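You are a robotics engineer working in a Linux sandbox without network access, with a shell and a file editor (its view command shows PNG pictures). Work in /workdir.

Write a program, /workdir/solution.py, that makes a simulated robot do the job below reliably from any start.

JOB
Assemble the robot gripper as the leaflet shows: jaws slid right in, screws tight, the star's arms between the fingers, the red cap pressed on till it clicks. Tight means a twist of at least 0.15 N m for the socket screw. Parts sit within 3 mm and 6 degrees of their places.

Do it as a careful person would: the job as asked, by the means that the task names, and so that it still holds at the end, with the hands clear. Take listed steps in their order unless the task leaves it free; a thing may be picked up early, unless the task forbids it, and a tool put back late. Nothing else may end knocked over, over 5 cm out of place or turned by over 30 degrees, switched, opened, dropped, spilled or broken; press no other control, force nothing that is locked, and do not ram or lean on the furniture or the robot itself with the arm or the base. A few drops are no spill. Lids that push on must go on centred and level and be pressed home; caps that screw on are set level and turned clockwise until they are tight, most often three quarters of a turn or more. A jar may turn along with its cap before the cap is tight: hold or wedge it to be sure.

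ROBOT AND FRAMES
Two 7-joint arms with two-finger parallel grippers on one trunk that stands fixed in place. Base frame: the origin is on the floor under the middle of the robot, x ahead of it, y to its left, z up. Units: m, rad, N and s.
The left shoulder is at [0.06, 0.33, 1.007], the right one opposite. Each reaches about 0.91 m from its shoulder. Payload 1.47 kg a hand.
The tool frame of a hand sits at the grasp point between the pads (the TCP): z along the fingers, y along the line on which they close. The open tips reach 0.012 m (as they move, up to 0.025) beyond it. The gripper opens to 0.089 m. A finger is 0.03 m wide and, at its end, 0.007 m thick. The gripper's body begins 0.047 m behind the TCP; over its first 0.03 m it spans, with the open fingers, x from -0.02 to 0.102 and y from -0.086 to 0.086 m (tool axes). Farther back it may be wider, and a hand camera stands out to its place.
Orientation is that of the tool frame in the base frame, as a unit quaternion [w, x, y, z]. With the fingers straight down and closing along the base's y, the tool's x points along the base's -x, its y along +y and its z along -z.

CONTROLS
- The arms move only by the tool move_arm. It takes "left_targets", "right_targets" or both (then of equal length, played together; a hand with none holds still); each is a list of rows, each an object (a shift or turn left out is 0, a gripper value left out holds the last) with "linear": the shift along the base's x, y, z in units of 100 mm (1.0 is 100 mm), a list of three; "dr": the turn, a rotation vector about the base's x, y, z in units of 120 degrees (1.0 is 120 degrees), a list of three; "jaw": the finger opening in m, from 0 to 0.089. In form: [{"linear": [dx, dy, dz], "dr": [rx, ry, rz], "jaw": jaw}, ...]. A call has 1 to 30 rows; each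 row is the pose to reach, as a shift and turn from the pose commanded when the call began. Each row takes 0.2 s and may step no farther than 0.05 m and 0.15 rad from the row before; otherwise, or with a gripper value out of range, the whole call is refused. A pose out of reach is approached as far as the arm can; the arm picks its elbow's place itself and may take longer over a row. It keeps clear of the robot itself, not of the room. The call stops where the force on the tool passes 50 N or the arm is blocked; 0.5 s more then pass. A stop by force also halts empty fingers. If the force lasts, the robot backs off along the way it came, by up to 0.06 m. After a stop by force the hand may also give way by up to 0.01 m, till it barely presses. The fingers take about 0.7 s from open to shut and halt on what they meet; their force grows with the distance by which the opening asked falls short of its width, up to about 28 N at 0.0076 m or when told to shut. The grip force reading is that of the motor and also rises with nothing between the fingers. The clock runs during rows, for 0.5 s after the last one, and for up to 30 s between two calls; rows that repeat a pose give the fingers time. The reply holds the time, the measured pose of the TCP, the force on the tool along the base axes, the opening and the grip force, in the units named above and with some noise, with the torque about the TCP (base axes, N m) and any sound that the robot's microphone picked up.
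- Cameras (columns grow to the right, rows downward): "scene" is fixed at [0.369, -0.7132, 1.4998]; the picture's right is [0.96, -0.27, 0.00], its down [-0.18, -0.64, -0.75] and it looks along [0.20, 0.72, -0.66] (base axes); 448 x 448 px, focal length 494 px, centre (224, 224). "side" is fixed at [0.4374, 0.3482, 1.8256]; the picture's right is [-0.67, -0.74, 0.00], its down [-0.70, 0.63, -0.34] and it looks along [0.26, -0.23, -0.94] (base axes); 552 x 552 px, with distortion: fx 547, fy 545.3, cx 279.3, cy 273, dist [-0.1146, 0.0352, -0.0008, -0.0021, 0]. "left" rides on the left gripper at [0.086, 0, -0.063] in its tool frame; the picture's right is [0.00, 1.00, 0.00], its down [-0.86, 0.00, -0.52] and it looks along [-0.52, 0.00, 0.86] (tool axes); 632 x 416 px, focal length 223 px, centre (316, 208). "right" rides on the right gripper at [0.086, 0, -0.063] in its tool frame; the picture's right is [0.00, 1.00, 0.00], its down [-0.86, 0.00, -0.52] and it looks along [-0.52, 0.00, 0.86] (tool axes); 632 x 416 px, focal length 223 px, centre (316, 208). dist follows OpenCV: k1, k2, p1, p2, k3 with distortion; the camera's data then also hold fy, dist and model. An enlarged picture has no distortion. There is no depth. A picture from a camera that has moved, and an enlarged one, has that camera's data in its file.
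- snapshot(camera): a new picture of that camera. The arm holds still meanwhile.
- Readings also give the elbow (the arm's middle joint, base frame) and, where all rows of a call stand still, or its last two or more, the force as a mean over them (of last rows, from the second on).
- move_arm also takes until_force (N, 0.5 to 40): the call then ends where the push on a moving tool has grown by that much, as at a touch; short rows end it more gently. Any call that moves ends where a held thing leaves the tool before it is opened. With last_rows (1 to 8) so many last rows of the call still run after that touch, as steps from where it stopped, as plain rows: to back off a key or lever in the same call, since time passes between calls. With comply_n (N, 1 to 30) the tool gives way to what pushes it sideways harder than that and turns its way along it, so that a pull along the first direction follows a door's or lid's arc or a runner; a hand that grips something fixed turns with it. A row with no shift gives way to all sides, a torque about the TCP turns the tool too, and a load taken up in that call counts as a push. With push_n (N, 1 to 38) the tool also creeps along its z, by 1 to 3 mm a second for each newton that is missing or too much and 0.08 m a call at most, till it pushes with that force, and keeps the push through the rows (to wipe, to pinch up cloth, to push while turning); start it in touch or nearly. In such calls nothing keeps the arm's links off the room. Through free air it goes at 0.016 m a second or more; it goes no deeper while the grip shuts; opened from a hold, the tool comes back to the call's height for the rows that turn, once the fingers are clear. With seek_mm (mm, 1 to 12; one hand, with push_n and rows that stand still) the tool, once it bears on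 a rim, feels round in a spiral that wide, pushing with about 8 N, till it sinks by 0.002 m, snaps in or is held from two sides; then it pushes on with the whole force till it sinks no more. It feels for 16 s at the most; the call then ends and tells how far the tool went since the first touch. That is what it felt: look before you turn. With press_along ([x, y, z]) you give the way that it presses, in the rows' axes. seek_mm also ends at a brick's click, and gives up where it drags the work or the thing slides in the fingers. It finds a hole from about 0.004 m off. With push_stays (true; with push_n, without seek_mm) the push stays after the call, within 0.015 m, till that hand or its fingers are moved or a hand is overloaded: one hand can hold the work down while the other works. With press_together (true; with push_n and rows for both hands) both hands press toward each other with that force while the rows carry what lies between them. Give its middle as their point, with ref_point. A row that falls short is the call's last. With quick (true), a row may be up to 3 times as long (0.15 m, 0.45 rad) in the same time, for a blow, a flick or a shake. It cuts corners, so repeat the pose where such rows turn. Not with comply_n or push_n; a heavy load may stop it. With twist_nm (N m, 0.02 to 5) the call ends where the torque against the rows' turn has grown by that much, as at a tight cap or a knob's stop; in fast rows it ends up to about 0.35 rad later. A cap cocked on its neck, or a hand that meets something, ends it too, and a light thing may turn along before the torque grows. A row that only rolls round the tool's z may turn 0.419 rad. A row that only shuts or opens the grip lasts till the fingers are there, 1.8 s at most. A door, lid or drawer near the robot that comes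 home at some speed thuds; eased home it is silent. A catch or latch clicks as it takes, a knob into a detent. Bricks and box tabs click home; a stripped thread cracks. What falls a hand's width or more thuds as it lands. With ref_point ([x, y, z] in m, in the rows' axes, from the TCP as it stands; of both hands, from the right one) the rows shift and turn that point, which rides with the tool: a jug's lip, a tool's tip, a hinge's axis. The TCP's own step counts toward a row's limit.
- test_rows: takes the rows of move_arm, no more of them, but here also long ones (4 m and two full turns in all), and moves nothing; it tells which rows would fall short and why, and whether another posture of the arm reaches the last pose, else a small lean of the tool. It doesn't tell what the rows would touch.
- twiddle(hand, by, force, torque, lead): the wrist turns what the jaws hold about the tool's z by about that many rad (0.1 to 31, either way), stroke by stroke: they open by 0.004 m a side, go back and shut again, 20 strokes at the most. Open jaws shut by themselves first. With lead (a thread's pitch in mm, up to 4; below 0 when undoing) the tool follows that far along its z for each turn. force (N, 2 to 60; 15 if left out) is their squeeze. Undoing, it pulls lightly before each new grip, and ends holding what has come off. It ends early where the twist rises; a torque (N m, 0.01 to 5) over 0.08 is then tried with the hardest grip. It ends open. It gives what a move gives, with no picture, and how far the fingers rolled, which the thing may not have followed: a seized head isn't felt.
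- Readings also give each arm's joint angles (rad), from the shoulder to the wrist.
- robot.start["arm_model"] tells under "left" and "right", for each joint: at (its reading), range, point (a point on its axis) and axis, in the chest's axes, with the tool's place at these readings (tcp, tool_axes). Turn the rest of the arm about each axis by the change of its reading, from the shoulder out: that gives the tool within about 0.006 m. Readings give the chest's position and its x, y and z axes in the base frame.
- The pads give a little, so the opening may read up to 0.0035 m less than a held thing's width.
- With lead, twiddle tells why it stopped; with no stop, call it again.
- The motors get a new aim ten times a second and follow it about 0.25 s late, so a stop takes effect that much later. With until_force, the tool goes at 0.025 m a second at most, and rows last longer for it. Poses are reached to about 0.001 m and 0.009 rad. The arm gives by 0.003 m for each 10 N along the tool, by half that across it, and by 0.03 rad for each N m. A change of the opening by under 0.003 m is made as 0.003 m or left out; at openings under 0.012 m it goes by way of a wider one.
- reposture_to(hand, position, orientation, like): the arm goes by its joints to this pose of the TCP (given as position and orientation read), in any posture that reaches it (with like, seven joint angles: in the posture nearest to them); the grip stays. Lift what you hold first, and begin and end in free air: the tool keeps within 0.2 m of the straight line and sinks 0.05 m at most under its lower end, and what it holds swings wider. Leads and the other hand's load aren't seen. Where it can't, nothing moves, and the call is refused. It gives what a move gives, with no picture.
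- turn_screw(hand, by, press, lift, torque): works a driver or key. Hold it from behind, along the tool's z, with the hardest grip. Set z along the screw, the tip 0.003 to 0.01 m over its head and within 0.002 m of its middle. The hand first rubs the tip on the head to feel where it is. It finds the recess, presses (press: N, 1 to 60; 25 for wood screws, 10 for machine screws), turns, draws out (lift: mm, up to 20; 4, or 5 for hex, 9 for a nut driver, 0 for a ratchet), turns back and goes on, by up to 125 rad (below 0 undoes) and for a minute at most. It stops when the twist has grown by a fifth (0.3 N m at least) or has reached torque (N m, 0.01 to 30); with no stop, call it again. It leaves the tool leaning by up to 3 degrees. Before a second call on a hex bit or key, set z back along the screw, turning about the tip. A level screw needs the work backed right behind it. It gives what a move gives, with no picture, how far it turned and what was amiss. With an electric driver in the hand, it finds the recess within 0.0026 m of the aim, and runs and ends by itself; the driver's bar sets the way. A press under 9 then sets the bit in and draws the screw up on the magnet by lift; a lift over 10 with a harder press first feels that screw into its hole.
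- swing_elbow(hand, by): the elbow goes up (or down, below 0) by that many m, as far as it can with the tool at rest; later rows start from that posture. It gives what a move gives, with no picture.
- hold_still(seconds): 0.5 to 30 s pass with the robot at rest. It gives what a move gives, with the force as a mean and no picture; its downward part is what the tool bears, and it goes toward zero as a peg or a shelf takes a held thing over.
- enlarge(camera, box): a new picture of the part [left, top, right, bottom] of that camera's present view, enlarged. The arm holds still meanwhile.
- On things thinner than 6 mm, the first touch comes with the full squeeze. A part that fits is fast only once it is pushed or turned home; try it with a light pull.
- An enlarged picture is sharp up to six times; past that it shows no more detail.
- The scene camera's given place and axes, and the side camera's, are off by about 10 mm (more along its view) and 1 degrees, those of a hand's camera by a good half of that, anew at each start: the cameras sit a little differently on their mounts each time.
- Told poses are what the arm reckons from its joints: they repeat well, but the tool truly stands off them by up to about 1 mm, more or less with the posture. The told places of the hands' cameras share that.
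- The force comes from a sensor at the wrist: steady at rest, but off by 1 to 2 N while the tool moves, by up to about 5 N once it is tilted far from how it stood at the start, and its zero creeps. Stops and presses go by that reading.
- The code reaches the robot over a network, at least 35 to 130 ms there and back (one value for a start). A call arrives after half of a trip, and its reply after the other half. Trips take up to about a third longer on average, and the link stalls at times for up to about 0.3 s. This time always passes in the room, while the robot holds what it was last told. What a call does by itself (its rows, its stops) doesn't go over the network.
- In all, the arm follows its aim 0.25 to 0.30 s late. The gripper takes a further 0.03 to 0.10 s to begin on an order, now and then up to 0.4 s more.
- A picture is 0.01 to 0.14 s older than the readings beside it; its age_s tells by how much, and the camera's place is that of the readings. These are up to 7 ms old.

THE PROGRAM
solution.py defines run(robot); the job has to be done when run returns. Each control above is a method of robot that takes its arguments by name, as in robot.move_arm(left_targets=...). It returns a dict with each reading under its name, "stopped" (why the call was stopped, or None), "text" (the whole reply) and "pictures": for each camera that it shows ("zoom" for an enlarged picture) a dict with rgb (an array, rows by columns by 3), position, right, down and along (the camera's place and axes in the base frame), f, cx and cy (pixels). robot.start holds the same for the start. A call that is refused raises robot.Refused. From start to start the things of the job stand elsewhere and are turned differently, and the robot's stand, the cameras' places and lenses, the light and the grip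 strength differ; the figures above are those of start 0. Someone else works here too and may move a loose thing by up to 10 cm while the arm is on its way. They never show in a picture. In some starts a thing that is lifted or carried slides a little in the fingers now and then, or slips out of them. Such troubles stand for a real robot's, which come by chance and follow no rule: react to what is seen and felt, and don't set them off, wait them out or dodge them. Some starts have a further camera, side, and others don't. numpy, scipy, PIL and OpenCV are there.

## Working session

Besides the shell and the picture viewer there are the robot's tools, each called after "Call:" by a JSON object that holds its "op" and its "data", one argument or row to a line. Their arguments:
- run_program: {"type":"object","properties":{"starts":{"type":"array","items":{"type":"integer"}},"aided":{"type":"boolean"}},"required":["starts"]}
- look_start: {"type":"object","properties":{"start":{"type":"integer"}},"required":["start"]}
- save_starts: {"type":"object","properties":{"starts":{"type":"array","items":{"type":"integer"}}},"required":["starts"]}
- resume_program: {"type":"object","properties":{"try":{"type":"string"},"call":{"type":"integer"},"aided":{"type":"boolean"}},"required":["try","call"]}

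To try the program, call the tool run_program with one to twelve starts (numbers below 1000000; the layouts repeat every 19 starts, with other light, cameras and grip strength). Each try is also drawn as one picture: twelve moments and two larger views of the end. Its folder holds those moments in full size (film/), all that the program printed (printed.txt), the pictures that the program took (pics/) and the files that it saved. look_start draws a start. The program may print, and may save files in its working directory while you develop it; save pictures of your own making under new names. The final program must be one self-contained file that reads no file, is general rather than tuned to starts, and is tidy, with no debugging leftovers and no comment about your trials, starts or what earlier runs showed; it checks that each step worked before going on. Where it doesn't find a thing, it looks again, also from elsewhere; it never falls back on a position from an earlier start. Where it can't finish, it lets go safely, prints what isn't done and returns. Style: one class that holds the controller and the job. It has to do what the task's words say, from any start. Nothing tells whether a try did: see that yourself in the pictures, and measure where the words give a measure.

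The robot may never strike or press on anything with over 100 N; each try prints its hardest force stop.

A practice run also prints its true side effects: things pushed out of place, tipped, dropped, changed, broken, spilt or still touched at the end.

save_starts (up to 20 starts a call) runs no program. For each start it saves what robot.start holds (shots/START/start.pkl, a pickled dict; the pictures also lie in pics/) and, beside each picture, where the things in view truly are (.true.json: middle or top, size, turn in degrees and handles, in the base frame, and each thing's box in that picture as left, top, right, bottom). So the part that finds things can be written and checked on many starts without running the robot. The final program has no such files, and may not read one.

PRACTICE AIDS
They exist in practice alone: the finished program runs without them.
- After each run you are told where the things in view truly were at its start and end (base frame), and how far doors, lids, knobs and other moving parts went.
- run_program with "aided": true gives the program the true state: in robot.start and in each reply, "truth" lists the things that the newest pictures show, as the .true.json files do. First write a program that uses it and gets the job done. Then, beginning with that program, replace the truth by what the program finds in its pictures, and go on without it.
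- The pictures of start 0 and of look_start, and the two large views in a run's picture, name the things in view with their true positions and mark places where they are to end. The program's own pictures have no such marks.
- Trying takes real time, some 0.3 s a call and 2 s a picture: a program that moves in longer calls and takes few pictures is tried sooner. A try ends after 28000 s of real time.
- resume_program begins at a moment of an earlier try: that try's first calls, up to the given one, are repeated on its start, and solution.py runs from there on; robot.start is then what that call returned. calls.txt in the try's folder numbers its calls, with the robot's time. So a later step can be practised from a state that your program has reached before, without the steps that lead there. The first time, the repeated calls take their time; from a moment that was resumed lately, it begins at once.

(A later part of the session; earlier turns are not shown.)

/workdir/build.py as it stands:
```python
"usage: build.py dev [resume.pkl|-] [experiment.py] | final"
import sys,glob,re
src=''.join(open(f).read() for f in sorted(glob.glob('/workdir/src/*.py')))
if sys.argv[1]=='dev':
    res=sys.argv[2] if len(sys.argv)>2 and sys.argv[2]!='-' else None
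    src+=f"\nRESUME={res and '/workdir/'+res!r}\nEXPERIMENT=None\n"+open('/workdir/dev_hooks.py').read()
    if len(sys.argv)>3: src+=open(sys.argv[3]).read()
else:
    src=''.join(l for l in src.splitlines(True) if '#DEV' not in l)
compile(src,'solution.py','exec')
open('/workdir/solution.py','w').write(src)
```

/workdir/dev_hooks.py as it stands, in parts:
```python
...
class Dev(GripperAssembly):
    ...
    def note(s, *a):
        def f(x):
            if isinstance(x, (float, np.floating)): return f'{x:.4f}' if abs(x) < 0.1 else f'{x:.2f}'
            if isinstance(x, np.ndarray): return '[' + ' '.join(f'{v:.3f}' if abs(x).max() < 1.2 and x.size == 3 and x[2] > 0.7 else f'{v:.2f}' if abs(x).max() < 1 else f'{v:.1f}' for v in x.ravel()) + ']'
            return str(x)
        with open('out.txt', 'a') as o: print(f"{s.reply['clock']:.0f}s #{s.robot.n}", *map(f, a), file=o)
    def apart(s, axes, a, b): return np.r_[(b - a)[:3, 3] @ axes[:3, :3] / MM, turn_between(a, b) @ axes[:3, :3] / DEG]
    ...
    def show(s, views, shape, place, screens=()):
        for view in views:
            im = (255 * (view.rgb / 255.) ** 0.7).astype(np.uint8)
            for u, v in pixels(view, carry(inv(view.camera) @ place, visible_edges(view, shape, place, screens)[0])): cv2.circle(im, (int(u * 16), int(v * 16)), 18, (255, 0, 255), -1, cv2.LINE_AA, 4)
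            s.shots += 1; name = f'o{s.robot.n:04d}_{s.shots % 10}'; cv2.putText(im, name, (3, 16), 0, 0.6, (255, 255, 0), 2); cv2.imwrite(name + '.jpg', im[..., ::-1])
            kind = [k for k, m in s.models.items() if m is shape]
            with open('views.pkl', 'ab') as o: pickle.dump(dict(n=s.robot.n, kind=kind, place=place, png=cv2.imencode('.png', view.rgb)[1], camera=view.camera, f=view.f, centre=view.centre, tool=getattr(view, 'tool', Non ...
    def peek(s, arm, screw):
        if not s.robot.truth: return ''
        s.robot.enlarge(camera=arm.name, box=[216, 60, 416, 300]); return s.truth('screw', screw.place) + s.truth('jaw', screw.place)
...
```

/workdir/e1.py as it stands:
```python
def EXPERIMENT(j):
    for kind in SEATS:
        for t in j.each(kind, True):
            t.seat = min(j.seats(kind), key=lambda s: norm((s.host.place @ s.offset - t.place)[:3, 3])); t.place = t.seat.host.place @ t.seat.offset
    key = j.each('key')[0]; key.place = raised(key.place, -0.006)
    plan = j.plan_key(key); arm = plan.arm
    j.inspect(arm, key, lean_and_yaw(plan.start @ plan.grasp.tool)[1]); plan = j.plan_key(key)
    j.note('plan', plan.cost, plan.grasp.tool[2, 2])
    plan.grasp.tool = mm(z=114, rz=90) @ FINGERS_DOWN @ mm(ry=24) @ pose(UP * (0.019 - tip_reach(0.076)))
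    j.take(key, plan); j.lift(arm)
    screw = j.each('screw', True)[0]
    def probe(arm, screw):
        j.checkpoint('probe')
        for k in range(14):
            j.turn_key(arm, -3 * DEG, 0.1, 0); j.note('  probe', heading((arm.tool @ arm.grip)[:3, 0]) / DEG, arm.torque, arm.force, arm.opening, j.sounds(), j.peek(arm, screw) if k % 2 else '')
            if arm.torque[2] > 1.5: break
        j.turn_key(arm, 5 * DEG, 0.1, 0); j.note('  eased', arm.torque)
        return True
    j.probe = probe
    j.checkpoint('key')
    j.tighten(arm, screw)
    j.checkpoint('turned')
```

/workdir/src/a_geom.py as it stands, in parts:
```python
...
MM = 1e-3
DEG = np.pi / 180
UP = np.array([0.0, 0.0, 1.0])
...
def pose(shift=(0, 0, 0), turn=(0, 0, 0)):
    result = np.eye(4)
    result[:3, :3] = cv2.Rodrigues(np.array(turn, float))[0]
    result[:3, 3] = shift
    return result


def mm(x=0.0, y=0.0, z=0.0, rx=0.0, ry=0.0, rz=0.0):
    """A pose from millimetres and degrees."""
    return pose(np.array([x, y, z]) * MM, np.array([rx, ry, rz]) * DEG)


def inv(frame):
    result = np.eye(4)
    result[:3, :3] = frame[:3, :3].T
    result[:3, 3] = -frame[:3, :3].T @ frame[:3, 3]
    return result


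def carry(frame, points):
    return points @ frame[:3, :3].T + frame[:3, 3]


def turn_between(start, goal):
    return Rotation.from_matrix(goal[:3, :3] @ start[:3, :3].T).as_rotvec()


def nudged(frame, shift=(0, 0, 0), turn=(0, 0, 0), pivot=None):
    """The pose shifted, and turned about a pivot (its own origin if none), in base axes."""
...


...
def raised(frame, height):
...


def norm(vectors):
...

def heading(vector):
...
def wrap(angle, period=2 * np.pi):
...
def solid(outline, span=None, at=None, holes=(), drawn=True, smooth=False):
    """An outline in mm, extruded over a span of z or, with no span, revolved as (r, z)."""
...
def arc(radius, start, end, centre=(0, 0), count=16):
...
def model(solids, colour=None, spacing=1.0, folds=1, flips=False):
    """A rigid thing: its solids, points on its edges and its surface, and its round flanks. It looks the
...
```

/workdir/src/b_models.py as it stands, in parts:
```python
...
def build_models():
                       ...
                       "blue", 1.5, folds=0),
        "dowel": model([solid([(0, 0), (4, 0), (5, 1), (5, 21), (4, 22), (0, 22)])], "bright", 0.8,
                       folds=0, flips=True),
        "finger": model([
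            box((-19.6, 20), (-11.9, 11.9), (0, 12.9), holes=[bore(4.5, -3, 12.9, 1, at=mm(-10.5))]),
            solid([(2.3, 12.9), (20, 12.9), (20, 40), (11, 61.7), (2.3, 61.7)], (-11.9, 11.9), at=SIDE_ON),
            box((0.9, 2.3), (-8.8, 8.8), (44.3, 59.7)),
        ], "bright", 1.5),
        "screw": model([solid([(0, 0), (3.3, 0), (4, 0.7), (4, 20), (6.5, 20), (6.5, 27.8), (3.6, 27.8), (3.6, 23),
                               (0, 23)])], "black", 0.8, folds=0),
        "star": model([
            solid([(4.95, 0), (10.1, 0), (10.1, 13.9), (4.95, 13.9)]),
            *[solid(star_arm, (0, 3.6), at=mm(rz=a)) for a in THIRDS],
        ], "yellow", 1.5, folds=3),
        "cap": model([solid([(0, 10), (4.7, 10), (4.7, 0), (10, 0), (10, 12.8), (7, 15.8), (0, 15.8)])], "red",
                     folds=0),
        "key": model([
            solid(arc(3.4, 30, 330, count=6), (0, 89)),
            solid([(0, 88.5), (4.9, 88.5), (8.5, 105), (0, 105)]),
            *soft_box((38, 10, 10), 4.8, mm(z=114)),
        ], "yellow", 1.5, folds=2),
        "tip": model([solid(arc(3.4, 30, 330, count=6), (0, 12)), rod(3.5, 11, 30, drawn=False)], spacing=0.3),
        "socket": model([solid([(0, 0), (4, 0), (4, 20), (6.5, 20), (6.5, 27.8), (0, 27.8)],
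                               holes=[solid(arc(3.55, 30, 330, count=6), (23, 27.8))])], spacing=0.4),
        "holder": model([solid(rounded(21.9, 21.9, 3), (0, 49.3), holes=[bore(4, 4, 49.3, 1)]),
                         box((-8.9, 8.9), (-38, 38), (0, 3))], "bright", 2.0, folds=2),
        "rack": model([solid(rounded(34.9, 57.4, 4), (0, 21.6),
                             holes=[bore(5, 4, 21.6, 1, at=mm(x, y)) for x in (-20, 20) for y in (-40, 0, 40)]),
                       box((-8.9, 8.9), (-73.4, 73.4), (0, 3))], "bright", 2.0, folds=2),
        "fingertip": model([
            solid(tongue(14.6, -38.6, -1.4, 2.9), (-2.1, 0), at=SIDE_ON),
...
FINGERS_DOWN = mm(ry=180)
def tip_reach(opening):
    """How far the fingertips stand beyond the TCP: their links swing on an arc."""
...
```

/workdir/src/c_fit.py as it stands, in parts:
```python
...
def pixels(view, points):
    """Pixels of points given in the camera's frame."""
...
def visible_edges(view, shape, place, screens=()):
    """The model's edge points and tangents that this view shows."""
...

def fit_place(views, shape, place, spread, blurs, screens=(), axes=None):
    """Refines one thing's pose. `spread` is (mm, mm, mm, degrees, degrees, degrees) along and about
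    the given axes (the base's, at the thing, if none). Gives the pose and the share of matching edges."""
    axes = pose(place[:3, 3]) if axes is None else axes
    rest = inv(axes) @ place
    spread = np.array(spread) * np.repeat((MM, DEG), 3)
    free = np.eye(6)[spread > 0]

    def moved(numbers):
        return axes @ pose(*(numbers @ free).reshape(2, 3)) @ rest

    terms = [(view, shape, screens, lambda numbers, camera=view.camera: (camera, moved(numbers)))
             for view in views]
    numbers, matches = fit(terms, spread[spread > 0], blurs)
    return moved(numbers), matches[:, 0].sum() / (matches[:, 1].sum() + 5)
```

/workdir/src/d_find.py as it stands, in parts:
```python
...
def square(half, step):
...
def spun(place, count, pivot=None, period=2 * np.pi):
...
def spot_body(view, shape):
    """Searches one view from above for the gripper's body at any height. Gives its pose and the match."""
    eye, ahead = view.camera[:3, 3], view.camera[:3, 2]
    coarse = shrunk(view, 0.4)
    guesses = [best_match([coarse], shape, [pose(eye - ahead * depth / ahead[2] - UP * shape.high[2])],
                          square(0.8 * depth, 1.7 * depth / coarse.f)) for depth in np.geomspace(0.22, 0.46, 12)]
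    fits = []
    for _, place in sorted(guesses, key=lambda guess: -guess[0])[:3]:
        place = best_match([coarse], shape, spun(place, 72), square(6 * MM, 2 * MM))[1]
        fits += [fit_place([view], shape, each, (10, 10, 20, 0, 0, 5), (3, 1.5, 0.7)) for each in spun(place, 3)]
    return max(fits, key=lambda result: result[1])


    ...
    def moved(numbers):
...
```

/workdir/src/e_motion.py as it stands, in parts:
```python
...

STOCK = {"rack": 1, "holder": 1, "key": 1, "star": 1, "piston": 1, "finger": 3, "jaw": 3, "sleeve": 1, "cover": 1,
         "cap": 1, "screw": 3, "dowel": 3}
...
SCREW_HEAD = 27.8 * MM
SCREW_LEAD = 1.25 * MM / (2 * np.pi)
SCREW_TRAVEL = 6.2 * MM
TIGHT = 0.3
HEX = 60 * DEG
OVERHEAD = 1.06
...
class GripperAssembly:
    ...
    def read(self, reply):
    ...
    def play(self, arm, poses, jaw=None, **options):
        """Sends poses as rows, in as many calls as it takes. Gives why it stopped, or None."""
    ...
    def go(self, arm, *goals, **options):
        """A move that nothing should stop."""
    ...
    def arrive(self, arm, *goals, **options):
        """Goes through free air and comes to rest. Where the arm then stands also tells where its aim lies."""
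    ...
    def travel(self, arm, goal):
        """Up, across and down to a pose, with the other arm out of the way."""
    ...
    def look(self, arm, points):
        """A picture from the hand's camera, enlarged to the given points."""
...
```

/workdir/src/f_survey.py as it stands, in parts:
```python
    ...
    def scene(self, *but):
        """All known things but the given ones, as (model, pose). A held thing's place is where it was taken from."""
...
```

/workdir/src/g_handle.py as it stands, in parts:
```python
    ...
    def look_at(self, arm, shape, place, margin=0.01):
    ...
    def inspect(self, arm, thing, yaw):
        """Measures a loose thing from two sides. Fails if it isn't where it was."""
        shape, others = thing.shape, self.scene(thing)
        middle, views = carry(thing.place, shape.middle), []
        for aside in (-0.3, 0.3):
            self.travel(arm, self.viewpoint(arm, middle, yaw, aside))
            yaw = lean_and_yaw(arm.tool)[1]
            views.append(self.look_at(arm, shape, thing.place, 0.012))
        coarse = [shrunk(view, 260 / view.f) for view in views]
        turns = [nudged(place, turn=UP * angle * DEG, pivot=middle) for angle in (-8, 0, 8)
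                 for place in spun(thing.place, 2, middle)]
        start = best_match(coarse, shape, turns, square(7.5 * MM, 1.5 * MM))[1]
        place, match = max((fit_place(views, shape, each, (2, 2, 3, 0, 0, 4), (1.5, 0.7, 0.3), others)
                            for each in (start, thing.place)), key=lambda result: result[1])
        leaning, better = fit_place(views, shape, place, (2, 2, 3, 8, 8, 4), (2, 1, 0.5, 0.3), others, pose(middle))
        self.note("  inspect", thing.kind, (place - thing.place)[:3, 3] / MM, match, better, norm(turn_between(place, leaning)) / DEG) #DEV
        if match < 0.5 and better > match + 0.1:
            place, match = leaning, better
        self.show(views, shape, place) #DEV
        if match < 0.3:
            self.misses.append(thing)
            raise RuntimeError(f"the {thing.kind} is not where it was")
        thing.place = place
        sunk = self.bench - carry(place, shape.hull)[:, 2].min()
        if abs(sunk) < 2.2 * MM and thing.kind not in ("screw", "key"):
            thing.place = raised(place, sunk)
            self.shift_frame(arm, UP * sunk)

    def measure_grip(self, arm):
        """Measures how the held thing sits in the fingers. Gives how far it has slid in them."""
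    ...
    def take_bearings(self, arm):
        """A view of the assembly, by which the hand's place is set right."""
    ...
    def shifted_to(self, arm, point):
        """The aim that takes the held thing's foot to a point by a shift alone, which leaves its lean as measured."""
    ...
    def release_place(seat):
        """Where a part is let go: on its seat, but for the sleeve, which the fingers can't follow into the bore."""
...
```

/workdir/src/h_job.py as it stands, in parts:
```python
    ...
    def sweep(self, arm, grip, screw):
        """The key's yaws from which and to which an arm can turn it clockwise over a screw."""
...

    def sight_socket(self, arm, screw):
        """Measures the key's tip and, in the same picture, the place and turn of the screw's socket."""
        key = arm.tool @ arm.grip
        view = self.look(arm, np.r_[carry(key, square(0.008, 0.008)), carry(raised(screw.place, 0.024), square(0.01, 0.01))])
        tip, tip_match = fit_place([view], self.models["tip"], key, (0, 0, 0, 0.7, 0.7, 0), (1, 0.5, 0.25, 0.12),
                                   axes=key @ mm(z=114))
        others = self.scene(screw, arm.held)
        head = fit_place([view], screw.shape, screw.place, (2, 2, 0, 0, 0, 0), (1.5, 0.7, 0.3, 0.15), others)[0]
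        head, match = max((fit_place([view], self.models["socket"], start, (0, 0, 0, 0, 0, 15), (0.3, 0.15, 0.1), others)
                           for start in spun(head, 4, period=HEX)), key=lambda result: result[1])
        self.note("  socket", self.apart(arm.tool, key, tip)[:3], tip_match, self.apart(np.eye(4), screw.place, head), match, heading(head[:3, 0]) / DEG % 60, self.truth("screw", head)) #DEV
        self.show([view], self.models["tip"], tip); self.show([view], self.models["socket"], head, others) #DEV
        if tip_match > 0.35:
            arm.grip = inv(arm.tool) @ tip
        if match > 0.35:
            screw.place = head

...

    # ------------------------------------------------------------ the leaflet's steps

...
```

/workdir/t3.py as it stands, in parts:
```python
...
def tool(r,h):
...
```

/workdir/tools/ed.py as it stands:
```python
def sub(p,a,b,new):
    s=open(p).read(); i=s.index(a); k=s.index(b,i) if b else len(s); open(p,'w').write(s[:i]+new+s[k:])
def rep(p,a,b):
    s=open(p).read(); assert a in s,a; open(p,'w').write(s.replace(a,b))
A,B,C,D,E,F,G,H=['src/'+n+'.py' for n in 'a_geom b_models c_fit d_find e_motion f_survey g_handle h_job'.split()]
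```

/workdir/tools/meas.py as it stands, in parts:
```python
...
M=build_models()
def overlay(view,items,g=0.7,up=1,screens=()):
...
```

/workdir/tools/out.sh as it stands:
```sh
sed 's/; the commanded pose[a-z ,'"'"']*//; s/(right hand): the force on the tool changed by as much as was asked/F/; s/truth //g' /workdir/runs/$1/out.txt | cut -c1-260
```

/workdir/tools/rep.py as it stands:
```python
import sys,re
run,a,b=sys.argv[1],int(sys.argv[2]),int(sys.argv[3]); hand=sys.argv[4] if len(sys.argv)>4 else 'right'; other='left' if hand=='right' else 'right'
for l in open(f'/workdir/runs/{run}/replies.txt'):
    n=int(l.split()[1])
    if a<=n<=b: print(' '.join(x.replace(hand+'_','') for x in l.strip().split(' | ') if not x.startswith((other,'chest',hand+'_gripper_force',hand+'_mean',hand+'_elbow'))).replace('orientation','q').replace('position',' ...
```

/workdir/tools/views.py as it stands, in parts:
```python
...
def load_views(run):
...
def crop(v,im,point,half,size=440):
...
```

```bash
cd /workdir && cat > /tmp/t.py <<'E'
exec(open('tools/views.py').read())
import time
for run in ('015_start13','016_start13'):
  for v in load_views(run):
    if v.kind==['tip']:
        key=v.place; piv=key@mm(z=114); ax=pose(piv[:3,3])@pose(turn=turn_between(np.eye(4),v.tool))
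        t=time.time(); res=[]
        for p in np.arange(-12,12.1,1):
            st=ax@mm(ry=p)@inv(ax)@key
            pl,m=fit_place([v],M['tip'],st,(0,0,0,.7,.7,0),(1,.5,.25,.12),axes=st@mm(z=114))
            res.append((round(float((turn_between(key,pl)@v.tool[:3,:3])[1]/DEG),1),round(float(m),2)))
        print(run,v.n,round(time.time()-t,2),res)
E
python3 /tmp/t.py; python3 tools/rep.py 016_start13 340 346 | cut -c1-330;  python3 tools/rep.py 015_start13 340 346 | cut -c1-330; python3 tools/rep.py 015_start13 357 366 | cut -c1-230
```

```text
015_start13 348 0.38 [(-11.9, 0.24), (-10.9, 0.23), (-9.8, 0.23), (-9.5, 0.25), (-7.8, 0.24), (-6.8, 0.24), (-5.5, 0.26), (-5.1, 0.26), (-3.9, 0.26), (-3.1, 0.29), (-1.9, 0.39), (-0.0, 0.56), (-0.0, 0.56), (1.7, 0.45), (1.8, 0.47), (2.9, 0.26), (3.7, 0.23), (4.2, 0.21), (6.2, 0.12), (8.0, 0.16), (9.1, 0.22), (9.1, 0.22), (9.5, 0.17), (10.2, 0.14), (12.1, 0.16)]
016_start13 348 0.41 [(-12.1, 0.21), (-11.2, 0.22), (-9.9, 0.23), (-8.8, 0.24), (-8.0, 0.23), (-7.2, 0.25), (-6.1, 0.22), (-4.7, 0.26), (-4.0, 0.25), (-2.6, 0.25), (-2.1, 0.24), (-0.8, 0.28), (0.3, 0.28), (1.3, 0.25), (2.2, 0.28), (4.5, 0.62), (4.5, 0.62), (5.2, 0.36), (5.2, 0.36), (7.3, 0.12), (8.4, 0.15), (10.2, 0.24), (10.2, 0.24), (10.2, 0.25), (11.2, 0.15)]
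016_start13 367 0.39 [(-12.3, 0.19), (-11.2, 0.21), (-9.9, 0.23), (-8.8, 0.24), (-7.8, 0.23), (-7.1, 0.23), (-6.1, 0.26), (-4.8, 0.23), (-3.9, 0.25), (-3.1, 0.25), (-2.2, 0.25), (-0.9, 0.25), (-0.0, 0.28), (1.1, 0.27), (2.2, 0.22), (3.2, 0.28), (4.2, 0.32), (5.7, 0.59), (6.1, 0.48), (6.1, 0.46), (8.0, 0.14), (9.9, 0.17), (10.7, 0.19), (10.8, 0.19), (11.3, 0.23)]
## 340 move_arm {'targets': 10, 'until_force': 5} clock: 613.1 p: [0.6663, -0.426, 0.8576] q: [-0.001, 0.978, 0.0, 0.208] ft_force: [0.1, -0.1, 0.3] torque: [0.02, 0.05, 0.03] w: 0.0877 j: [-0.412, 0.403, 0.25, 2.025, -0.047, 0.314, -0.161] right allow: [4.014, -3.665]
## 341 move_arm {'targets': 1} clock: 614.8 p: [0.6663, -0.426, 0.858] q: [-0.001, 0.978, 0.0, 0.208] ft_force: [0.0, 0.0, 0.5] torque: [0.01, 0.06, 0.02] w: 0.0762 j: [-0.412, 0.401, 0.25, 2.026, -0.045, 0.314, -0.161] right allow: [4.014, -3.665]
## 342 move_arm {'targets': 3} clock: 616.0 p: [0.6663, -0.4255, 0.8776] q: [-0.001, 0.978, 0.0, 0.208] ft_force: [0.2, -0.1, -0.4] torque: [0.03, 0.05, 0.02] w: 0.0762 j: [-0.419, 0.365, 0.26, 2.016, -0.033, 0.361, -0.166] right allow: [4.014, -3.491]
## 343 move_arm {'targets': 3} clock: 617.2 p: [0.6662, -0.4254, 0.9081] q: [-0.001, 0.978, 0.0, 0.208] ft_force: [0.0, -0.1, -0.5] torque: [0.02, 0.04, 0.01] w: 0.0762 j: [-0.429, 0.311, 0.272, 1.993, -0.012, 0.436, -0.176] right allow: [3.84, -3.491]
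## 344 move_arm {'targets': 15} clock: 620.9 p: [0.545, -0.1797, 0.9964] q: [-0.031, 0.967, 0.149, 0.204] ft_force: [0.1, 0.1, -0.4] torque: [-0.01, 0.06, 0.01] w: 0.0762 j: [-0.197, -0.178, 0.483, 2.276, 0.147, 0.611, -0.112] right allow: [3.84, -2.967]
## 345 move_arm {'targets': 4} clock: 622.3 p: [0.5451, -0.1797, 0.9966] q: [-0.031, 0.967, 0.149, 0.205] ft_force: [0.3, 0.1, -0.5] torque: [-0.01, 0.08, 0.02] w: 0.0762 j: [-0.197, -0.178, 0.483, 2.276, 0.147, 0.611, -0.112] right allow: [3.84, -2.967]
## 340 move_arm {'targets': 10, 'until_force': 5} clock: 612.2 p: [0.6657, -0.4257, 0.8579] q: [0.0, 0.978, -0.002, 0.209] ft_force: [-0.1, 0.2, 0.2] torque: [-0.03, 0.03, 0.01] w: 0.0877 j: [-0.414, 0.4, 0.251, 2.03, -0.051, 0.309, -0.152] right allow: [4.014, -3.665]
## 341 move_arm {'targets': 1} clock: 613.8 p: [0.6656, -0.4258, 0.8581] q: [0.0, 0.978, -0.002, 0.209] ft_force: [0.0, 0.0, 0.2] torque: [-0.01, 0.03, 0.01] w: 0.0762 j: [-0.414, 0.4, 0.251, 2.03, -0.051, 0.311, -0.152] right allow: [4.014, -3.665]
## 342 move_arm {'targets': 3} clock: 615.1 p: [0.6662, -0.4258, 0.8777] q: [0.0, 0.978, -0.002, 0.209] ft_force: [0.2, 0.0, -0.5] torque: [0.0, 0.06, 0.01] w: 0.0762 j: [-0.421, 0.363, 0.262, 2.018, -0.037, 0.36, -0.159] right allow: [4.014, -3.491]
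## 343 move_arm {'targets': 3} clock: 616.3 p: [0.6656, -0.4263, 0.9072] q: [-0.001, 0.978, -0.002, 0.209] ft_force: [0.1, 0.1, -0.6] torque: [0.0, 0.04, 0.0] w: 0.0762 j: [-0.433, 0.311, 0.274, 1.997, -0.014, 0.431, -0.171] right allow: [3.84, -3.491]
## 344 move_arm {'targets': 15} clock: 620.0 p: [0.5436, -0.1797, 0.997] q: [-0.033, 0.967, 0.147, 0.207] ft_force: [0.2, 0.1, -0.5] torque: [-0.02, 0.07, 0.01] w: 0.0762 j: [-0.197, -0.187, 0.483, 2.285, 0.164, 0.604, -0.122] right allow: [3.84, -2.967]
## 345 move_arm {'targets': 3} clock: 621.2 p: [0.5443, -0.18, 0.9929] q: [-0.033, 0.967, 0.147, 0.207] ft_force: [0.3, 0.3, -0.3] torque: [-0.04, 0.09, 0.01] w: 0.0762 j: [-0.197, -0.18, 0.483, 2.292, 0.161, 0.59, -0.12] right allow: [3.84, -2.967]
## 358 move_arm {'targets': 1} clock: 642.1 p: [0.5437, -0.1796, 0.9709] q: [-0.158, -0.645, 0.735, -0.139] ft_force: [0.0, -1.5, 0.2] torque: [-0.07, 0.05, 0.0] w: 0.0762 j: [-0.211, 0.41, 0.824, 1.632, -0.604, 1.552, 2.429] righ
## 359 move_arm {'targets': 4} clock: 643.5 p: [0.5437, -0.1796, 0.9824] q: [-0.156, -0.645, 0.735, -0.139] ft_force: [0.1, -0.3, -0.6] torque: [0.05, 0.02, -0.01] w: 0.0762 j: [-0.239, 0.412, 0.866, 1.611, -0.611, 1.583, 2.426] r
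## 360 move_arm {'targets': 21} clock: 648.3 p: [0.5436, -0.1797, 0.9819] q: [-0.068, 0.86, 0.497, -0.095] ft_force: [0.4, -0.3, -0.5] torque: [0.05, 0.06, -0.01] w: 0.0762 j: [-0.719, 0.803, 1.445, 1.552, -0.621, 1.649, -0.297] r
## 361 move_arm {'targets': 14} clock: 651.8 p: [0.5421, -0.1837, 0.982] q: [-0.202, 0.323, 0.923, 0.051] ft_force: [-6.4, -8.4, 6.6] torque: [-0.92, 0.71, -0.09] w: 0.0779 j: [-0.77, 1.154, 1.691, 1.482, -0.742, 1.794, -1.625] ri
## 362 move_arm {'targets': 3} clock: 653.0 p: [0.5437, -0.1799, 0.9776] q: [-0.198, 0.315, 0.926, 0.067] ft_force: [-6.1, -7.8, 5.6] torque: [-0.82, 0.64, -0.11] w: 0.0789 j: [-0.787, 1.171, 1.7, 1.513, -0.75, 1.756, -1.637] righ
## 363 move_arm {'targets': 6, 'until_force': 6} clock: 654.8 p: [0.5436, -0.1786, 0.9717] q: [-0.196, 0.314, 0.926, 0.07] ft_force: [-4.6, -6.2, 7.4] torque: [-0.7, 0.49, -0.1] w: 0.0789 j: [-0.794, 1.194, 1.709, 1.531, -0.773, 1
## 364 move_arm {'targets': 22, 'twist_nm': 0.1} clock: 660.0 p: [0.5461, -0.1715, 0.9673] q: [0.051, 0.965, -0.163, 0.2] ft_force: [0.0, -0.4, -0.6] torque: [0.07, 0.03, 0.02] w: 0.0789 j: [-1.274, 0.216, 1.752, 2.161, -0.721, 0.
## 365 move_arm {'targets': 12, 'twist_nm': 0.1} clock: 662.8 p: [0.5461, -0.1694, 0.9679] q: [0.16, 0.695, -0.688, 0.131] ft_force: [0.7, -0.1, -0.5] torque: [0.06, 0.11, -0.04] w: 0.0789 j: [-0.291, 0.48, 0.97, 1.618, -0.682, 1.
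```

```bash
cd /workdir && cat > /tmp/p.py <<'E'
exec(open('tools/ed.py').read())
sub(H,'    def sight_socket(','    # ------------------------------------------------------------ the leaflet','''    def find_tip(self, arm, view):
        """Finds the key's tip, which may have swung between the fingers. Gives how far it has moved."""
        key = arm.tool @ arm.grip
        starts = [nudged(key, turn=arm.tool[:3, 1] * pitch * DEG, pivot=(key @ KEY_HANDLE)[:3, 3])
                  for pitch in range(-14, 15)]
        tip, match = max((fit_place([view], self.models["tip"], start, (0, 0, 0, 0.7, 0.7, 0), (1, 0.5, 0.25, 0.12),
                                    axes=start @ KEY_HANDLE) for start in starts), key=lambda result: result[1])
        self.note("  tip", self.apart(arm.tool, key, tip)[:3], match) #DEV
        self.show([view], self.models["tip"], tip) #DEV
        if match < 0.38:
            return np.inf
        arm.grip = inv(arm.tool) @ tip
        return norm((tip - key)[:3, 3])

    def sight_socket(self, arm, screw):
        """Measures the key's tip and, in the same picture, the place and turn of the screw's socket."""
        view = self.look(arm, np.r_[carry(arm.tool @ arm.grip, square(0.018, 0.018)),
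                                    carry(raised(screw.place, 0.024), square(0.01, 0.01))])
        if self.find_tip(arm, view) > 1 * MM:
            self.measure_grip(arm)
            if np.isinf(self.find_tip(arm, view)):
                raise RuntimeError("the key sits askew in the fingers")
        others = self.scene(screw)
        head, match = fit_place([view], screw.shape, screw.place, (2, 2, 0, 0, 0, 0), (1.5, 0.7, 0.3, 0.15), others)
        fits = [fit_place([view], self.models["socket"], start, (0, 0, 0, 0, 0, 15), (0.3, 0.15, 0.1), others)
                for start in spun(head, 4, period=HEX)]
        self.note("  socket", self.apart(np.eye(4), screw.place, head)[:2], match, np.array([[wrap(heading(f[0][:3, 0]) - heading(screw.place[:3, 0]), HEX) / DEG, f[1] * 100] for f in fits])) #DEV
        if match < 0.3:
            raise RuntimeError("the screw is not where it was")
        screw.place = max(fits, key=lambda result: result[1])[0]
        self.show([view], self.models["socket"], screw.place, others) #DEV

    def turn_key(self, arm, angle, step=0.14, sink=0.0, **options):
        """Turns the key about the upright through its tip. Gives why it stopped, or None."""
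        aim, count = self.aim(arm), int(abs(angle) / step) + 1
        return self.play(arm, [nudged(aim, -UP * sink * share, UP * angle * share, (aim @ arm.grip)[:3, 3])
                               for share in np.arange(1, count + 1) / count], **options)

    def engage(self, arm, screw):
        """Lowers the key's tip to the socket's floor, rubbing it round if it stands on the rim. The touch gives
        the screw's height. Tells whether the tip is in."""
        head = carry(screw.place, UP * SCREW_HEAD)
        depth = -3 * MM
        for radius in (0, 0.6 * MM, 1.2 * MM):
            spots = [head + (x, y, -depth - 1 * MM) for x, y in arc(radius, 0, 400, count=11 if radius else 1)]
            poses = [nudged(self.shifted_to(arm, spot), turn=UP * 0.14 * np.sin(k * np.pi / 2), pivot=spot)
                     for k, spot in enumerate(spots)]
            poses += [self.shifted_to(arm, head - UP * each) for each in np.arange(depth + MM, SOCKET + 4 * MM, MM)]
            touched = self.play(arm, poses, until_force=7 if radius else 4)
            depth = head[2] - (arm.tool @ arm.grip)[2, 3]
            self.note("   engage", radius, ((arm.tool @ arm.grip)[:3, 3] - head) / MM, arm.force, bool(self.reply["stopped"])) #DEV
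            if depth > SOCKET / 2:
                if touched:
                    screw.place = raised(screw.place, SOCKET - depth)
                return bool(touched)
        return False

    def stroke(self, arm, screw):
        """Sets the key into a screw and turns it as far as the arm can, or till the screw is tight.
        Tells whether the key went in."""
        first, last = self.sweep(arm, arm.grip, screw)
        if first - last < HEX + 5 * DEG:
            raise RuntimeError("the key can't be turned as it is held")

        def over(height):
            yaw = first - (first - heading(screw.place[:3, 0])) % HEX
            return pose(carry(screw.place, UP * (SCREW_HEAD + height)), UP * yaw) @ inv(arm.grip)

        def yaw_at(tool):
            return (first + last) / 2 + wrap(heading((tool @ arm.grip)[:3, 0]) - (first + last) / 2)

        for _ in range(2):
            self.turn_key(arm, yaw_at(over(0)) - yaw_at(self.aim(arm)))
            self.arrive(arm, over(KEY_HOVER))
            self.sight_socket(arm, screw)
            if abs(yaw_at(over(0)) - yaw_at(arm.tool)) < HEX / 2:
                break
        self.arrive(arm, over(KEY_HOVER), over(0.003), step=0.012)
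        engaged = self.engage(arm, screw)
        if engaged:
            start, rest = yaw_at(self.aim(arm)), screw.place[2, 3] - self.release_place(screw.seat)[2, 3] + SCREW_TRAVEL
            fast = min(start - last, (rest - 1.2 * MM) / SCREW_LEAD)
            stopped = fast > 0 and self.turn_key(arm, -fast, sink=SCREW_LEAD * fast - 0.5 * MM, twist_nm=TIGHT)
            slow = yaw_at(self.aim(arm)) - last
            if slow > 0.01 and not stopped:
                stopped = self.turn_key(arm, -slow, 0.05, SCREW_LEAD * slow, twist_nm=0.1)
            turned = start - yaw_at(arm.tool) - BACKLASH
            screw.place = nudged(screw.place, -UP * SCREW_LEAD * turned, -UP * turned)
            self.note("   turned", rest / MM, turned / DEG, bool(stopped), arm.force, arm.torque, ((arm.tool @ arm.grip)[:3, 3] - carry(screw.place, UP * SCREW_HEAD)) / MM, self.peek(arm, screw)) #DEV
            if stopped:
                screw.tight = self.probe(arm, screw)
            self.turn_key(arm, BACKLASH)
        self.go(arm, raised(self.aim(arm), 0.008), step=0.002)
        self.note("   out", arm.force) #DEV
        self.go(arm, self.shifted_to(arm, carry(screw.place, UP * (SCREW_HEAD + KEY_HOVER))), step=0.015)
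        return engaged

    def tighten(self, arm, screw):
        """Drives a screw home stroke by stroke, till it takes the full twist."""
        middle = np.mean(self.sweep(arm, arm.grip, screw))
        self.travel(arm, pose(carry(screw.place, UP * (SCREW_HEAD + KEY_HOVER)), UP * middle) @ inv(arm.grip))
        self.take_bearings(arm)
        misses = 0
        for _ in range(70):
            misses = 0 if self.stroke(arm, screw) else misses + 1
            if screw.tight:
                return
            if misses > 4:
                raise RuntimeError("the key does not go into the screw")
        raise RuntimeError("the screw does not get tight")

''')
rep(E,'TIGHT = 0.3\n','SOCKET = 4.8 * MM\nKEY_HANDLE = mm(z=114)\nKEY_HOVER = 40 * MM\nBACKLASH = 7 * DEG\nTIGHT = 0.3\n')
E
python3 /tmp/p.py && python3 build.py dev runs/010_start13/state_331.pkl e1.py
```

```text
(no output)
```

Call:
{"op": "resume_program", "data": {
  "try": "010_start13",
  "call": 331,
  "aided": true
}}

```text
start 13: the program ran to its end; ended at 714 s after 60 calls; force stops 0; side effects: gripper key is still touched; picture: runs/017_start13/film.png
truly, at the start (base frame, m): bronze guide sleeve middle [0.485, -0.026, 0.752], turned -166.0 degrees; piston middle [0.64, 0.213, 0.796], turned -175.0 degrees; blue chip cover middle [0.697, -0.29, 0.748], turned -131.0 degrees; black base jaw middle [0.561, -0.039, 0.755], turned -2.0 degrees; dowel pin middle [0.522, -0.462, 0.751], turned -138.0 degrees; aluminium finger middle [0.492, 0.039, 0.771], turned -16.0 degrees; black base jaw middle [0.398, 0.008, 0.755], turned 99.0 degrees; dowel pin middle [0.524, -0.38, 0.751], turned 117.0 degrees; aluminium finger middle [0.644, 0.116, 0.771], turned 153.0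 degrees; black base jaw middle [0.457, 0.166, 0.755], turned -156.0 degrees; dowel pin middle [0.344, -0.442, 0.751], turned 99.0 degrees; aluminium finger middle [0.539, 0.178, 0.771], turned -33.0 degrees; brass pusher star middle [0.53, -0.522, 0.747], turned -77.0 degrees; socket screw middle [0.465, -0.355, 0.758], turned -90.0 degrees; socket screw middle [0.465, -0.395, 0.758], turned -90.0 degrees; socket screw middle [0.465, -0.435, 0.758], turned -90.0 degrees
truly, at the end (base frame, m): bronze guide sleeve middle [0.56, -0.15, 0.792], turned 169.0 degrees; piston middle [0.56, -0.15, 0.835], turned -154.0 degrees; blue chip cover middle [0.56, -0.15, 0.832], turned -138.0 degrees; black base jaw middle [0.599, -0.15, 0.821], turned 0.0 degrees; aluminium finger middle [0.604, -0.149, 0.868], turned 0.0 degrees; black base jaw middle [0.541, -0.116, 0.821], turned 120.0 degrees; dowel pin middle [0.534, -0.104, 0.836], turned 146.0 degrees; aluminium finger middle [0.438, -0.036, 0.752], turned -18.0 degrees; black base jaw middle [0.54, -0.186, 0.821], turned -120.0 degrees; aluminium finger middle [0.537, -0.191, 0.868], turned -121.0 degrees; brass pusher star middle [0.53, -0.522, 0.747], turned -77.0 degrees; socket screw middle [0.542, -0.182, 0.85], turned -40.0 degrees; socket screw middle [0.594, -0.15, 0.85], turned -82.0 degrees; socket screw middle [0.465, -0.435, 0.758], turned -90.0 degrees; red retaining cap middle [0.539, -0.426, 0.748], turned -72.0 degrees; tee handle hex key middle [0.543, -0.184, 0.963], turned 21.0 degrees
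FAILED
```

```bash
cd /workdir && sh tools/out.sh 017_start13 | grep -v "  out " | cut -c1-215
```

```text
604s #336   inspect key [0.08 -0.01 0.32] 0.68 0.73 1.59
604s #336 plan 4.61 -1.00
610s #339   before [-0.15 -0.09 0.29 -0.03 -0.00 0.06] 0.62
614s #341   closed 0.0762 0.0760 [0.10 0.00 0.30] [0.45 0.10 -0.36 -0.07 -0.23 -0.19]
616s #343 CHECK key 03:22:08
620s #345   bearings [-0.47 -0.68 0.28] 0.77 [-0.2 1.2 -2.3]
624s #348   tip [6.5 0.3 2.6] 0.65
624s #349   grip [-4.1 0.2 -1.6 0.0 -2.8 -0.2] 0.65 0.65 0.0762
624s #349   tip [4.0 -0.2 1.6] 0.65
624s #349   socket [-0.55 -0.58] 0.85 [4.6 80.7 11.5 80.5 25.0 81.4 -19.7 80.6]
630s #351    engage 0 [0.0 0.5 2.0] [0.30 0.30 0.40] True
635s #352    engage 0.0006 [-0.3 -0.1 -1.3] [0.10 0.00 0.70] True
639s #353    engage 0.0012 [-0.0 0.5 -1.5] [0.1 0.2 1.2] True
644s #358   tip [-0.14 -0.01 -0.05] 0.84
644s #358   socket [-0.12 -0.60] 0.82 [-4.6 76.4 -1.1 75.9 -14.1 74.3 -8.5 76.4]
648s #360    engage 0 [-0.1 0.3 2.2] [0.30 0.30 0.40] True
653s #361    engage 0.0006 [0.2 0.1 -1.4] [-0.70 0.00 0.70] True
657s #362    engage 0.0012 [-0.1 -0.1 -1.4] [0.00 0.30 0.30] True
662s #367   tip [-0.03 -0.03 -0.01] 0.74
662s #367   socket [-0.18 -0.90] 0.78 [-5.0 72.2 -1.7 71.6 -14.3 69.3 -8.4 71.4]
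666s #369    engage 0 [0.3 0.0 2.4] [0.40 0.40 0.20] True
671s #370    engage 0.0006 [-0.3 -0.2 -1.1] [-0.20 -0.30 0.60] True
675s #371    engage 0.0012 [-0.3 0.5 -1.1] [0.20 -0.10 0.60] True
680s #376   tip [-0.14 -0.00 -0.05] 0.79
680s #376   socket [-0.75 -0.25] 0.79 [2.5 73.1 1.6 72.7 16.3 68.3 -0.7 72.4]
685s #378    engage 0 [0.3 0.3 -1.7] [0.500 -0.300 0.900] True
689s #379    engage 0.0006 [0.2 0.4 -1.6] [0.500 0.300 1.000] True
693s #380    engage 0.0012 [0.2 -0.4 -1.4] [0.100 0.400 1.100] True
698s #385   tip [-0.03 -0.01 -0.01] 0.78
698s #385   socket [0.12 -0.52] 0.80 [2.6 73.4 1.7 73.0 16.5 68.5 -0.6 73.1]
702s #387    engage 0 [0.6 0.4 2.3] [0.10 -0.20 0.30] True
707s #388    engage 0.0006 [0.2 0.3 -1.5] [-0.200 -0.400 1.000] True
711s #389    engage 0.0012 [0.1 0.3 -1.5] [0.80 -0.20 0.60] True
714s #391 Traceback (most recent call last):
  File "solution.py", line 1871, in run
    try: (EXPERIMENT or Dev.work)(j)
         ~~~~~~~~~~~~~~~~~~~~~~~~^^^
  File "solution.py", line 1893, in EXPERIMENT
    j.tighten(arm, screw)
    ~~~~~~~~~^^^^^^^^^^^^
  File "solution.py", line 1766, in tighten
    raise RuntimeError("the key does not go into the screw")
RuntimeError: the key does not go into the screw
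```

```bash
cd /workdir && cat > /tmp/t.py <<'E'
exec(open('tools/views.py').read())
T=[]
for run in ('015_start13','017_start13'):
  for v in load_views(run):
    if v.kind==['socket']:
        im=(255*np.clip(v.rgb/110.,0,1)**0.8).astype(np.uint8)
        T.append(crop(v,im,carry(v.place,UP*.0278),.011,330)); print(v.n,v.f,norm(v.camera[:3,3]-carry(v.place,UP*.0278)))
cv2.imwrite('v/m.png',np.vstack([np.hstack(T[:3]),np.hstack(T[3:6])])[...,::-1])
E
python3 /tmp/t.py
```

```text
348 1327.7 0.22017917248912452
349 1332.0 0.24307290454207983
358 1344.7 0.24206029090236808
367 1344.7 0.2416102424575327
376 1344.7 0.24079115213875044
385 1344.7 0.24138995717134773
```

View /workdir/v/m.png

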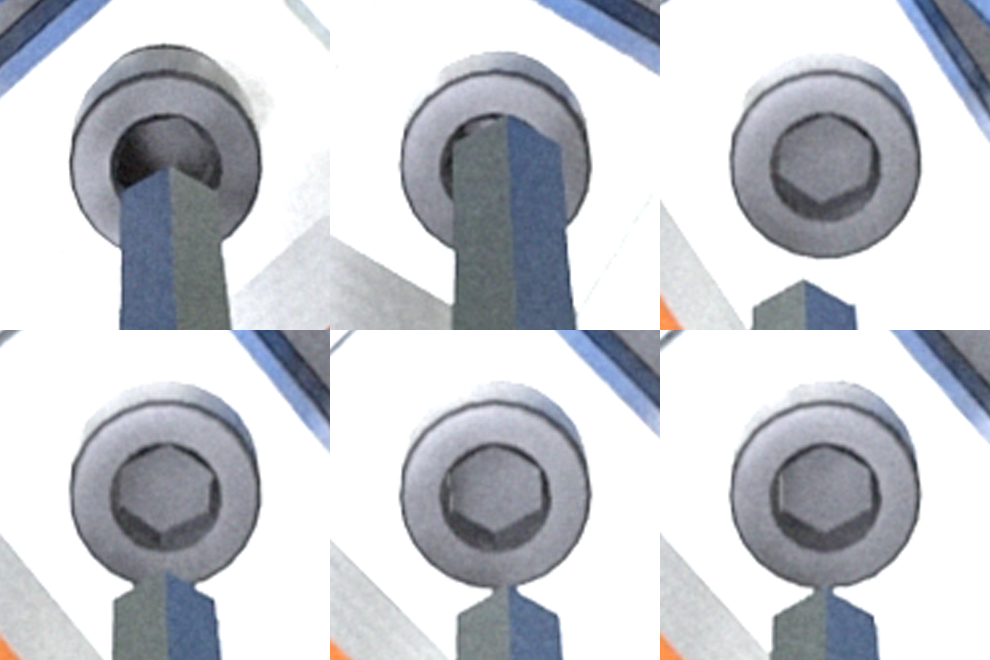

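```bash
cd /workdir && cat > /tmp/t.py <<'E'
exec(open('tools/views.py').read())
H=mm(z=114); T=[]
for run in ('015_start13','016_start13','017_start13'):
    V=load_views(run); w=[v for v in V if v.kind==['key'] and v.n>343][0]; z=[v for v in V if v.kind==['tip']][0]
    nominal=w.tool@inv(mm(z=114, rz=90) @ FINGERS_DOWN @ mm(ry=24) @ pose(UP * (0.019 - tip_reach(0.076))))
    key=nominal
    for it in range(3):
        starts=[nudged(key,turn=w.tool[:3,1]*p*DEG,pivot=(key@H)[:3,3]) for p in range(-8,9)]
        key,m=max((fit_place([z],M['tip'],s,(0,0,0,.7,.7,0),(1,.5,.25,.12),axes=s@H) for s in starts),key=lambda r:r[1])
        print(run,'tip',((key-nominal)[:3,3]@nominal[:3,:3]/MM).round(2),round(m,2),end=' ')
        key,m=fit_place([w],M['key'],key,(.4,2,2,0,0,1),(1,.5,.25),axes=key@H)
        print('handle',(((key-nominal)@H)[:3,3]@nominal[:3,:3]/MM).round(2),round(m,2))
    im=overlay(w,[(M['key'],key)],2) if 0 else cv2.resize((255*(w.rgb/255.)**.6).astype(np.uint8),None,fx=2,fy=2,interpolation=cv2.INTER_CUBIC)
    for u,v_ in (pixels(w,carry(inv(w.camera)@key,visible_edges(w,M['key'],key)[0]))+.5)*2-.5: cv2.circle(im,(int(u*16),int(v_*16)),16,(255,0,255),-1,cv2.LINE_AA,4)
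    T.append(im[80:600])
cv2.imwrite('v/m.png',T[2][...,::-1])
E
python3 /tmp/t.py
```

```text
015_start13 tip [-0.76 -0.23  0.  ] 0.56 handle [ 0.21 -0.97  0.16] 0.73
015_start13 tip [-0.78 -0.26  0.16] 0.56 handle [ 0.34 -1.12  0.38] 0.75
015_start13 tip [-0.79 -0.28  0.39] 0.56 handle [ 0.42 -1.13  0.4 ] 0.74
016_start13 tip [-0.39 -7.36  0.24] 0.63 handle [ 0.21 -0.04 -2.07] 0.68
016_start13 tip [-0.42 -6.96 -1.86] 0.62 handle [ 0.34  0.01 -2.18] 0.69
016_start13 tip [-0.43 -6.96 -1.96] 0.62 handle [ 0.4   0.02 -2.19] 0.68
017_start13 tip [ 0.09 -7.28  0.23] 0.65 handle [-0.    0.07 -2.17] 0.68
017_start13 tip [ 0.08 -6.88 -1.96] 0.64 handle [-0.    0.09 -2.22] 0.69
017_start13 tip [ 0.08 -6.87 -2.01] 0.64 handle [-0.    0.09 -2.23] 0.69
```

View /workdir/v/m.png

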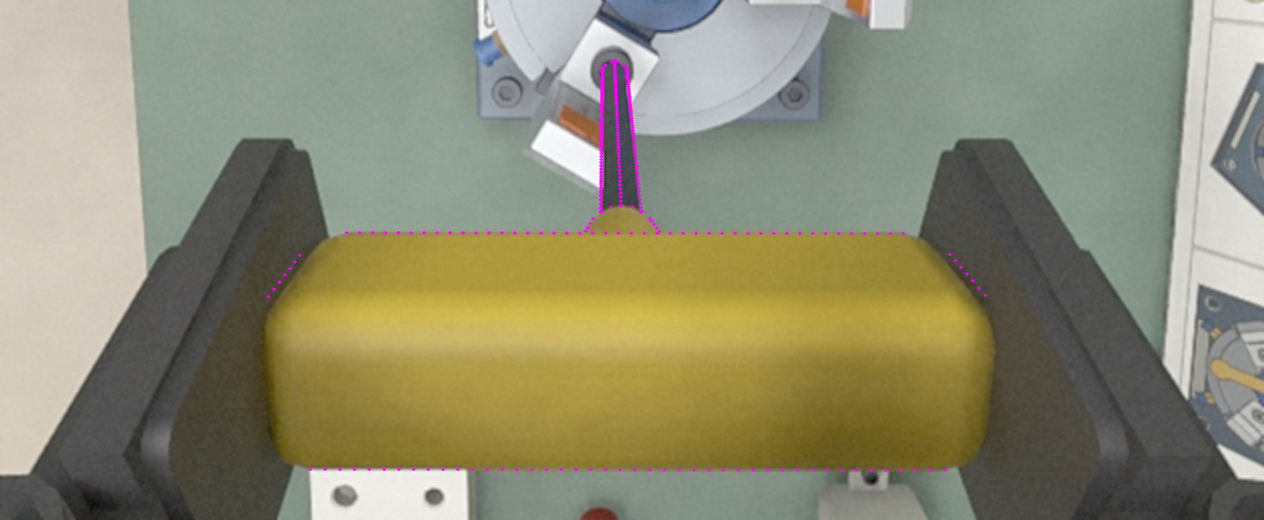

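```bash
cd /workdir && cat > /tmp/p.py <<'E'
exec(open('tools/ed.py').read())
sub(H,'    def find_tip(','    def turn_key(','''    def measure_key(self, arm, view):
        """Measures how the key sits in the fingers: its swing by the tip in a close view, its slide by the handle."""
        key = arm.tool @ arm.grip
        wide = self.look_at(arm, arm.held.shape, key)
        for limit in (15, 3):
            key = fit_place([wide], arm.held.shape, key, (0.4, 3, 3, 0, 0, 1), (3, 1.5, 0.7, 0.3), axes=key)[0]
            starts = [key @ KEY_HANDLE @ mm(rx=pitch) @ inv(KEY_HANDLE) for pitch in range(-limit, limit + 1)]
            key, match = best_of(fit_place([view], self.models["tip"], start, (0, 0, 0, 0.7, 0.7, 0),
                                           (1, 0.5, 0.25, 0.12), axes=start @ KEY_HANDLE) for start in starts)
        self.note("  tip", self.apart(key, arm.tool @ arm.grip, key), match) #DEV
        self.show([view], self.models["tip"], key); self.show([wide], arm.held.shape, key) #DEV
        if match < 0.38:
            raise RuntimeError("the key sits askew in the fingers")
        arm.grip = inv(arm.tool) @ key

    def sight_socket(self, arm, screw):
        """Measures the key's tip and, in the same picture, the place and turn of the screw's socket."""
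        view = self.look(arm, np.r_[carry(arm.tool @ arm.grip, square(0.018, 0.018)),
                                    carry(raised(screw.place, 0.024), square(0.01, 0.01))])
        self.measure_key(arm, view)
        others = self.scene(screw)
        head, match = fit_place([view], screw.shape, screw.place, (2, 2, 0, 0, 0, 0), (1.5, 0.7, 0.3, 0.15), others)
        if match < 0.3:
            raise RuntimeError("the screw is not where it was")
        before = screw.place #DEV
        screw.place, hexagon = best_of(fit_place([view], self.models["socket"], start, (0, 0, 0.3, 0, 0, 15), (0.3, 0.15, 0.1),
                                        others + [(screw.shape, head)]) for start in spun(head, 4, period=HEX))
        self.note("  socket", self.apart(np.eye(4), before, screw.place), match, hexagon) #DEV
        self.show([view], self.models["socket"], screw.place, others + [(screw.shape, head)]) #DEV
        screw.place[:3, 3] = head[:3, 3]

''')
sub(B,'        "socket": model(','        "holder"','''        "socket": model([solid(arc(3.55, 30, 330, count=6), (20, 24))], spacing=0.3),
''')
rep(B,'(3.6, 27.8), (3.6, 23),\n                               (0, 23)','(3.7, 27.8), (3.7, 24),\n                               (0, 24)')
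rep(E,'SOCKET = 4.8','SOCKET = 3.8')
rep(C,'def fit_place(','''def best_of(fits):
    """Of several (pose, match), the one that matches best."""
    return max(fits, key=lambda result: result[1])


def fit_place(''')
rep(D,'return max(fits, key=lambda result: result[1])','return best_of(fits)')
rep(G,'''max((fit_place(views, shape, each, (2, 2, 3, 0, 0, 4), (1.5, 0.7, 0.3), others)
                            for each in (start, thing.place)), key=lambda result: result[1])''','''best_of(fit_place(views, shape, each, (2, 2, 3, 0, 0, 4), (1.5, 0.7, 0.3), others)
                               for each in (start, thing.place))''')
rep(H,'''            self.arrive(arm, over(KEY_HOVER))
            self.sight''','''            self.arrive(arm, pose(over(0)[:3, 0] * (-0.006, -0.006, 0)) @ over(KEY_HOVER))
            self.sight''')
rep(H,'''        depth = -3 * MM
        for radius''','''        depth, rim = -3 * MM, 0
        for radius''')
rep(H,'''            if depth > SOCKET / 2:
''','''            rim = min(rim, depth)
            if depth > rim + 0.6 * SOCKET:
''')
E
python3 /tmp/p.py && python3 build.py dev runs/010_start13/state_331.pkl e1.py
```

```text
(no output)
```

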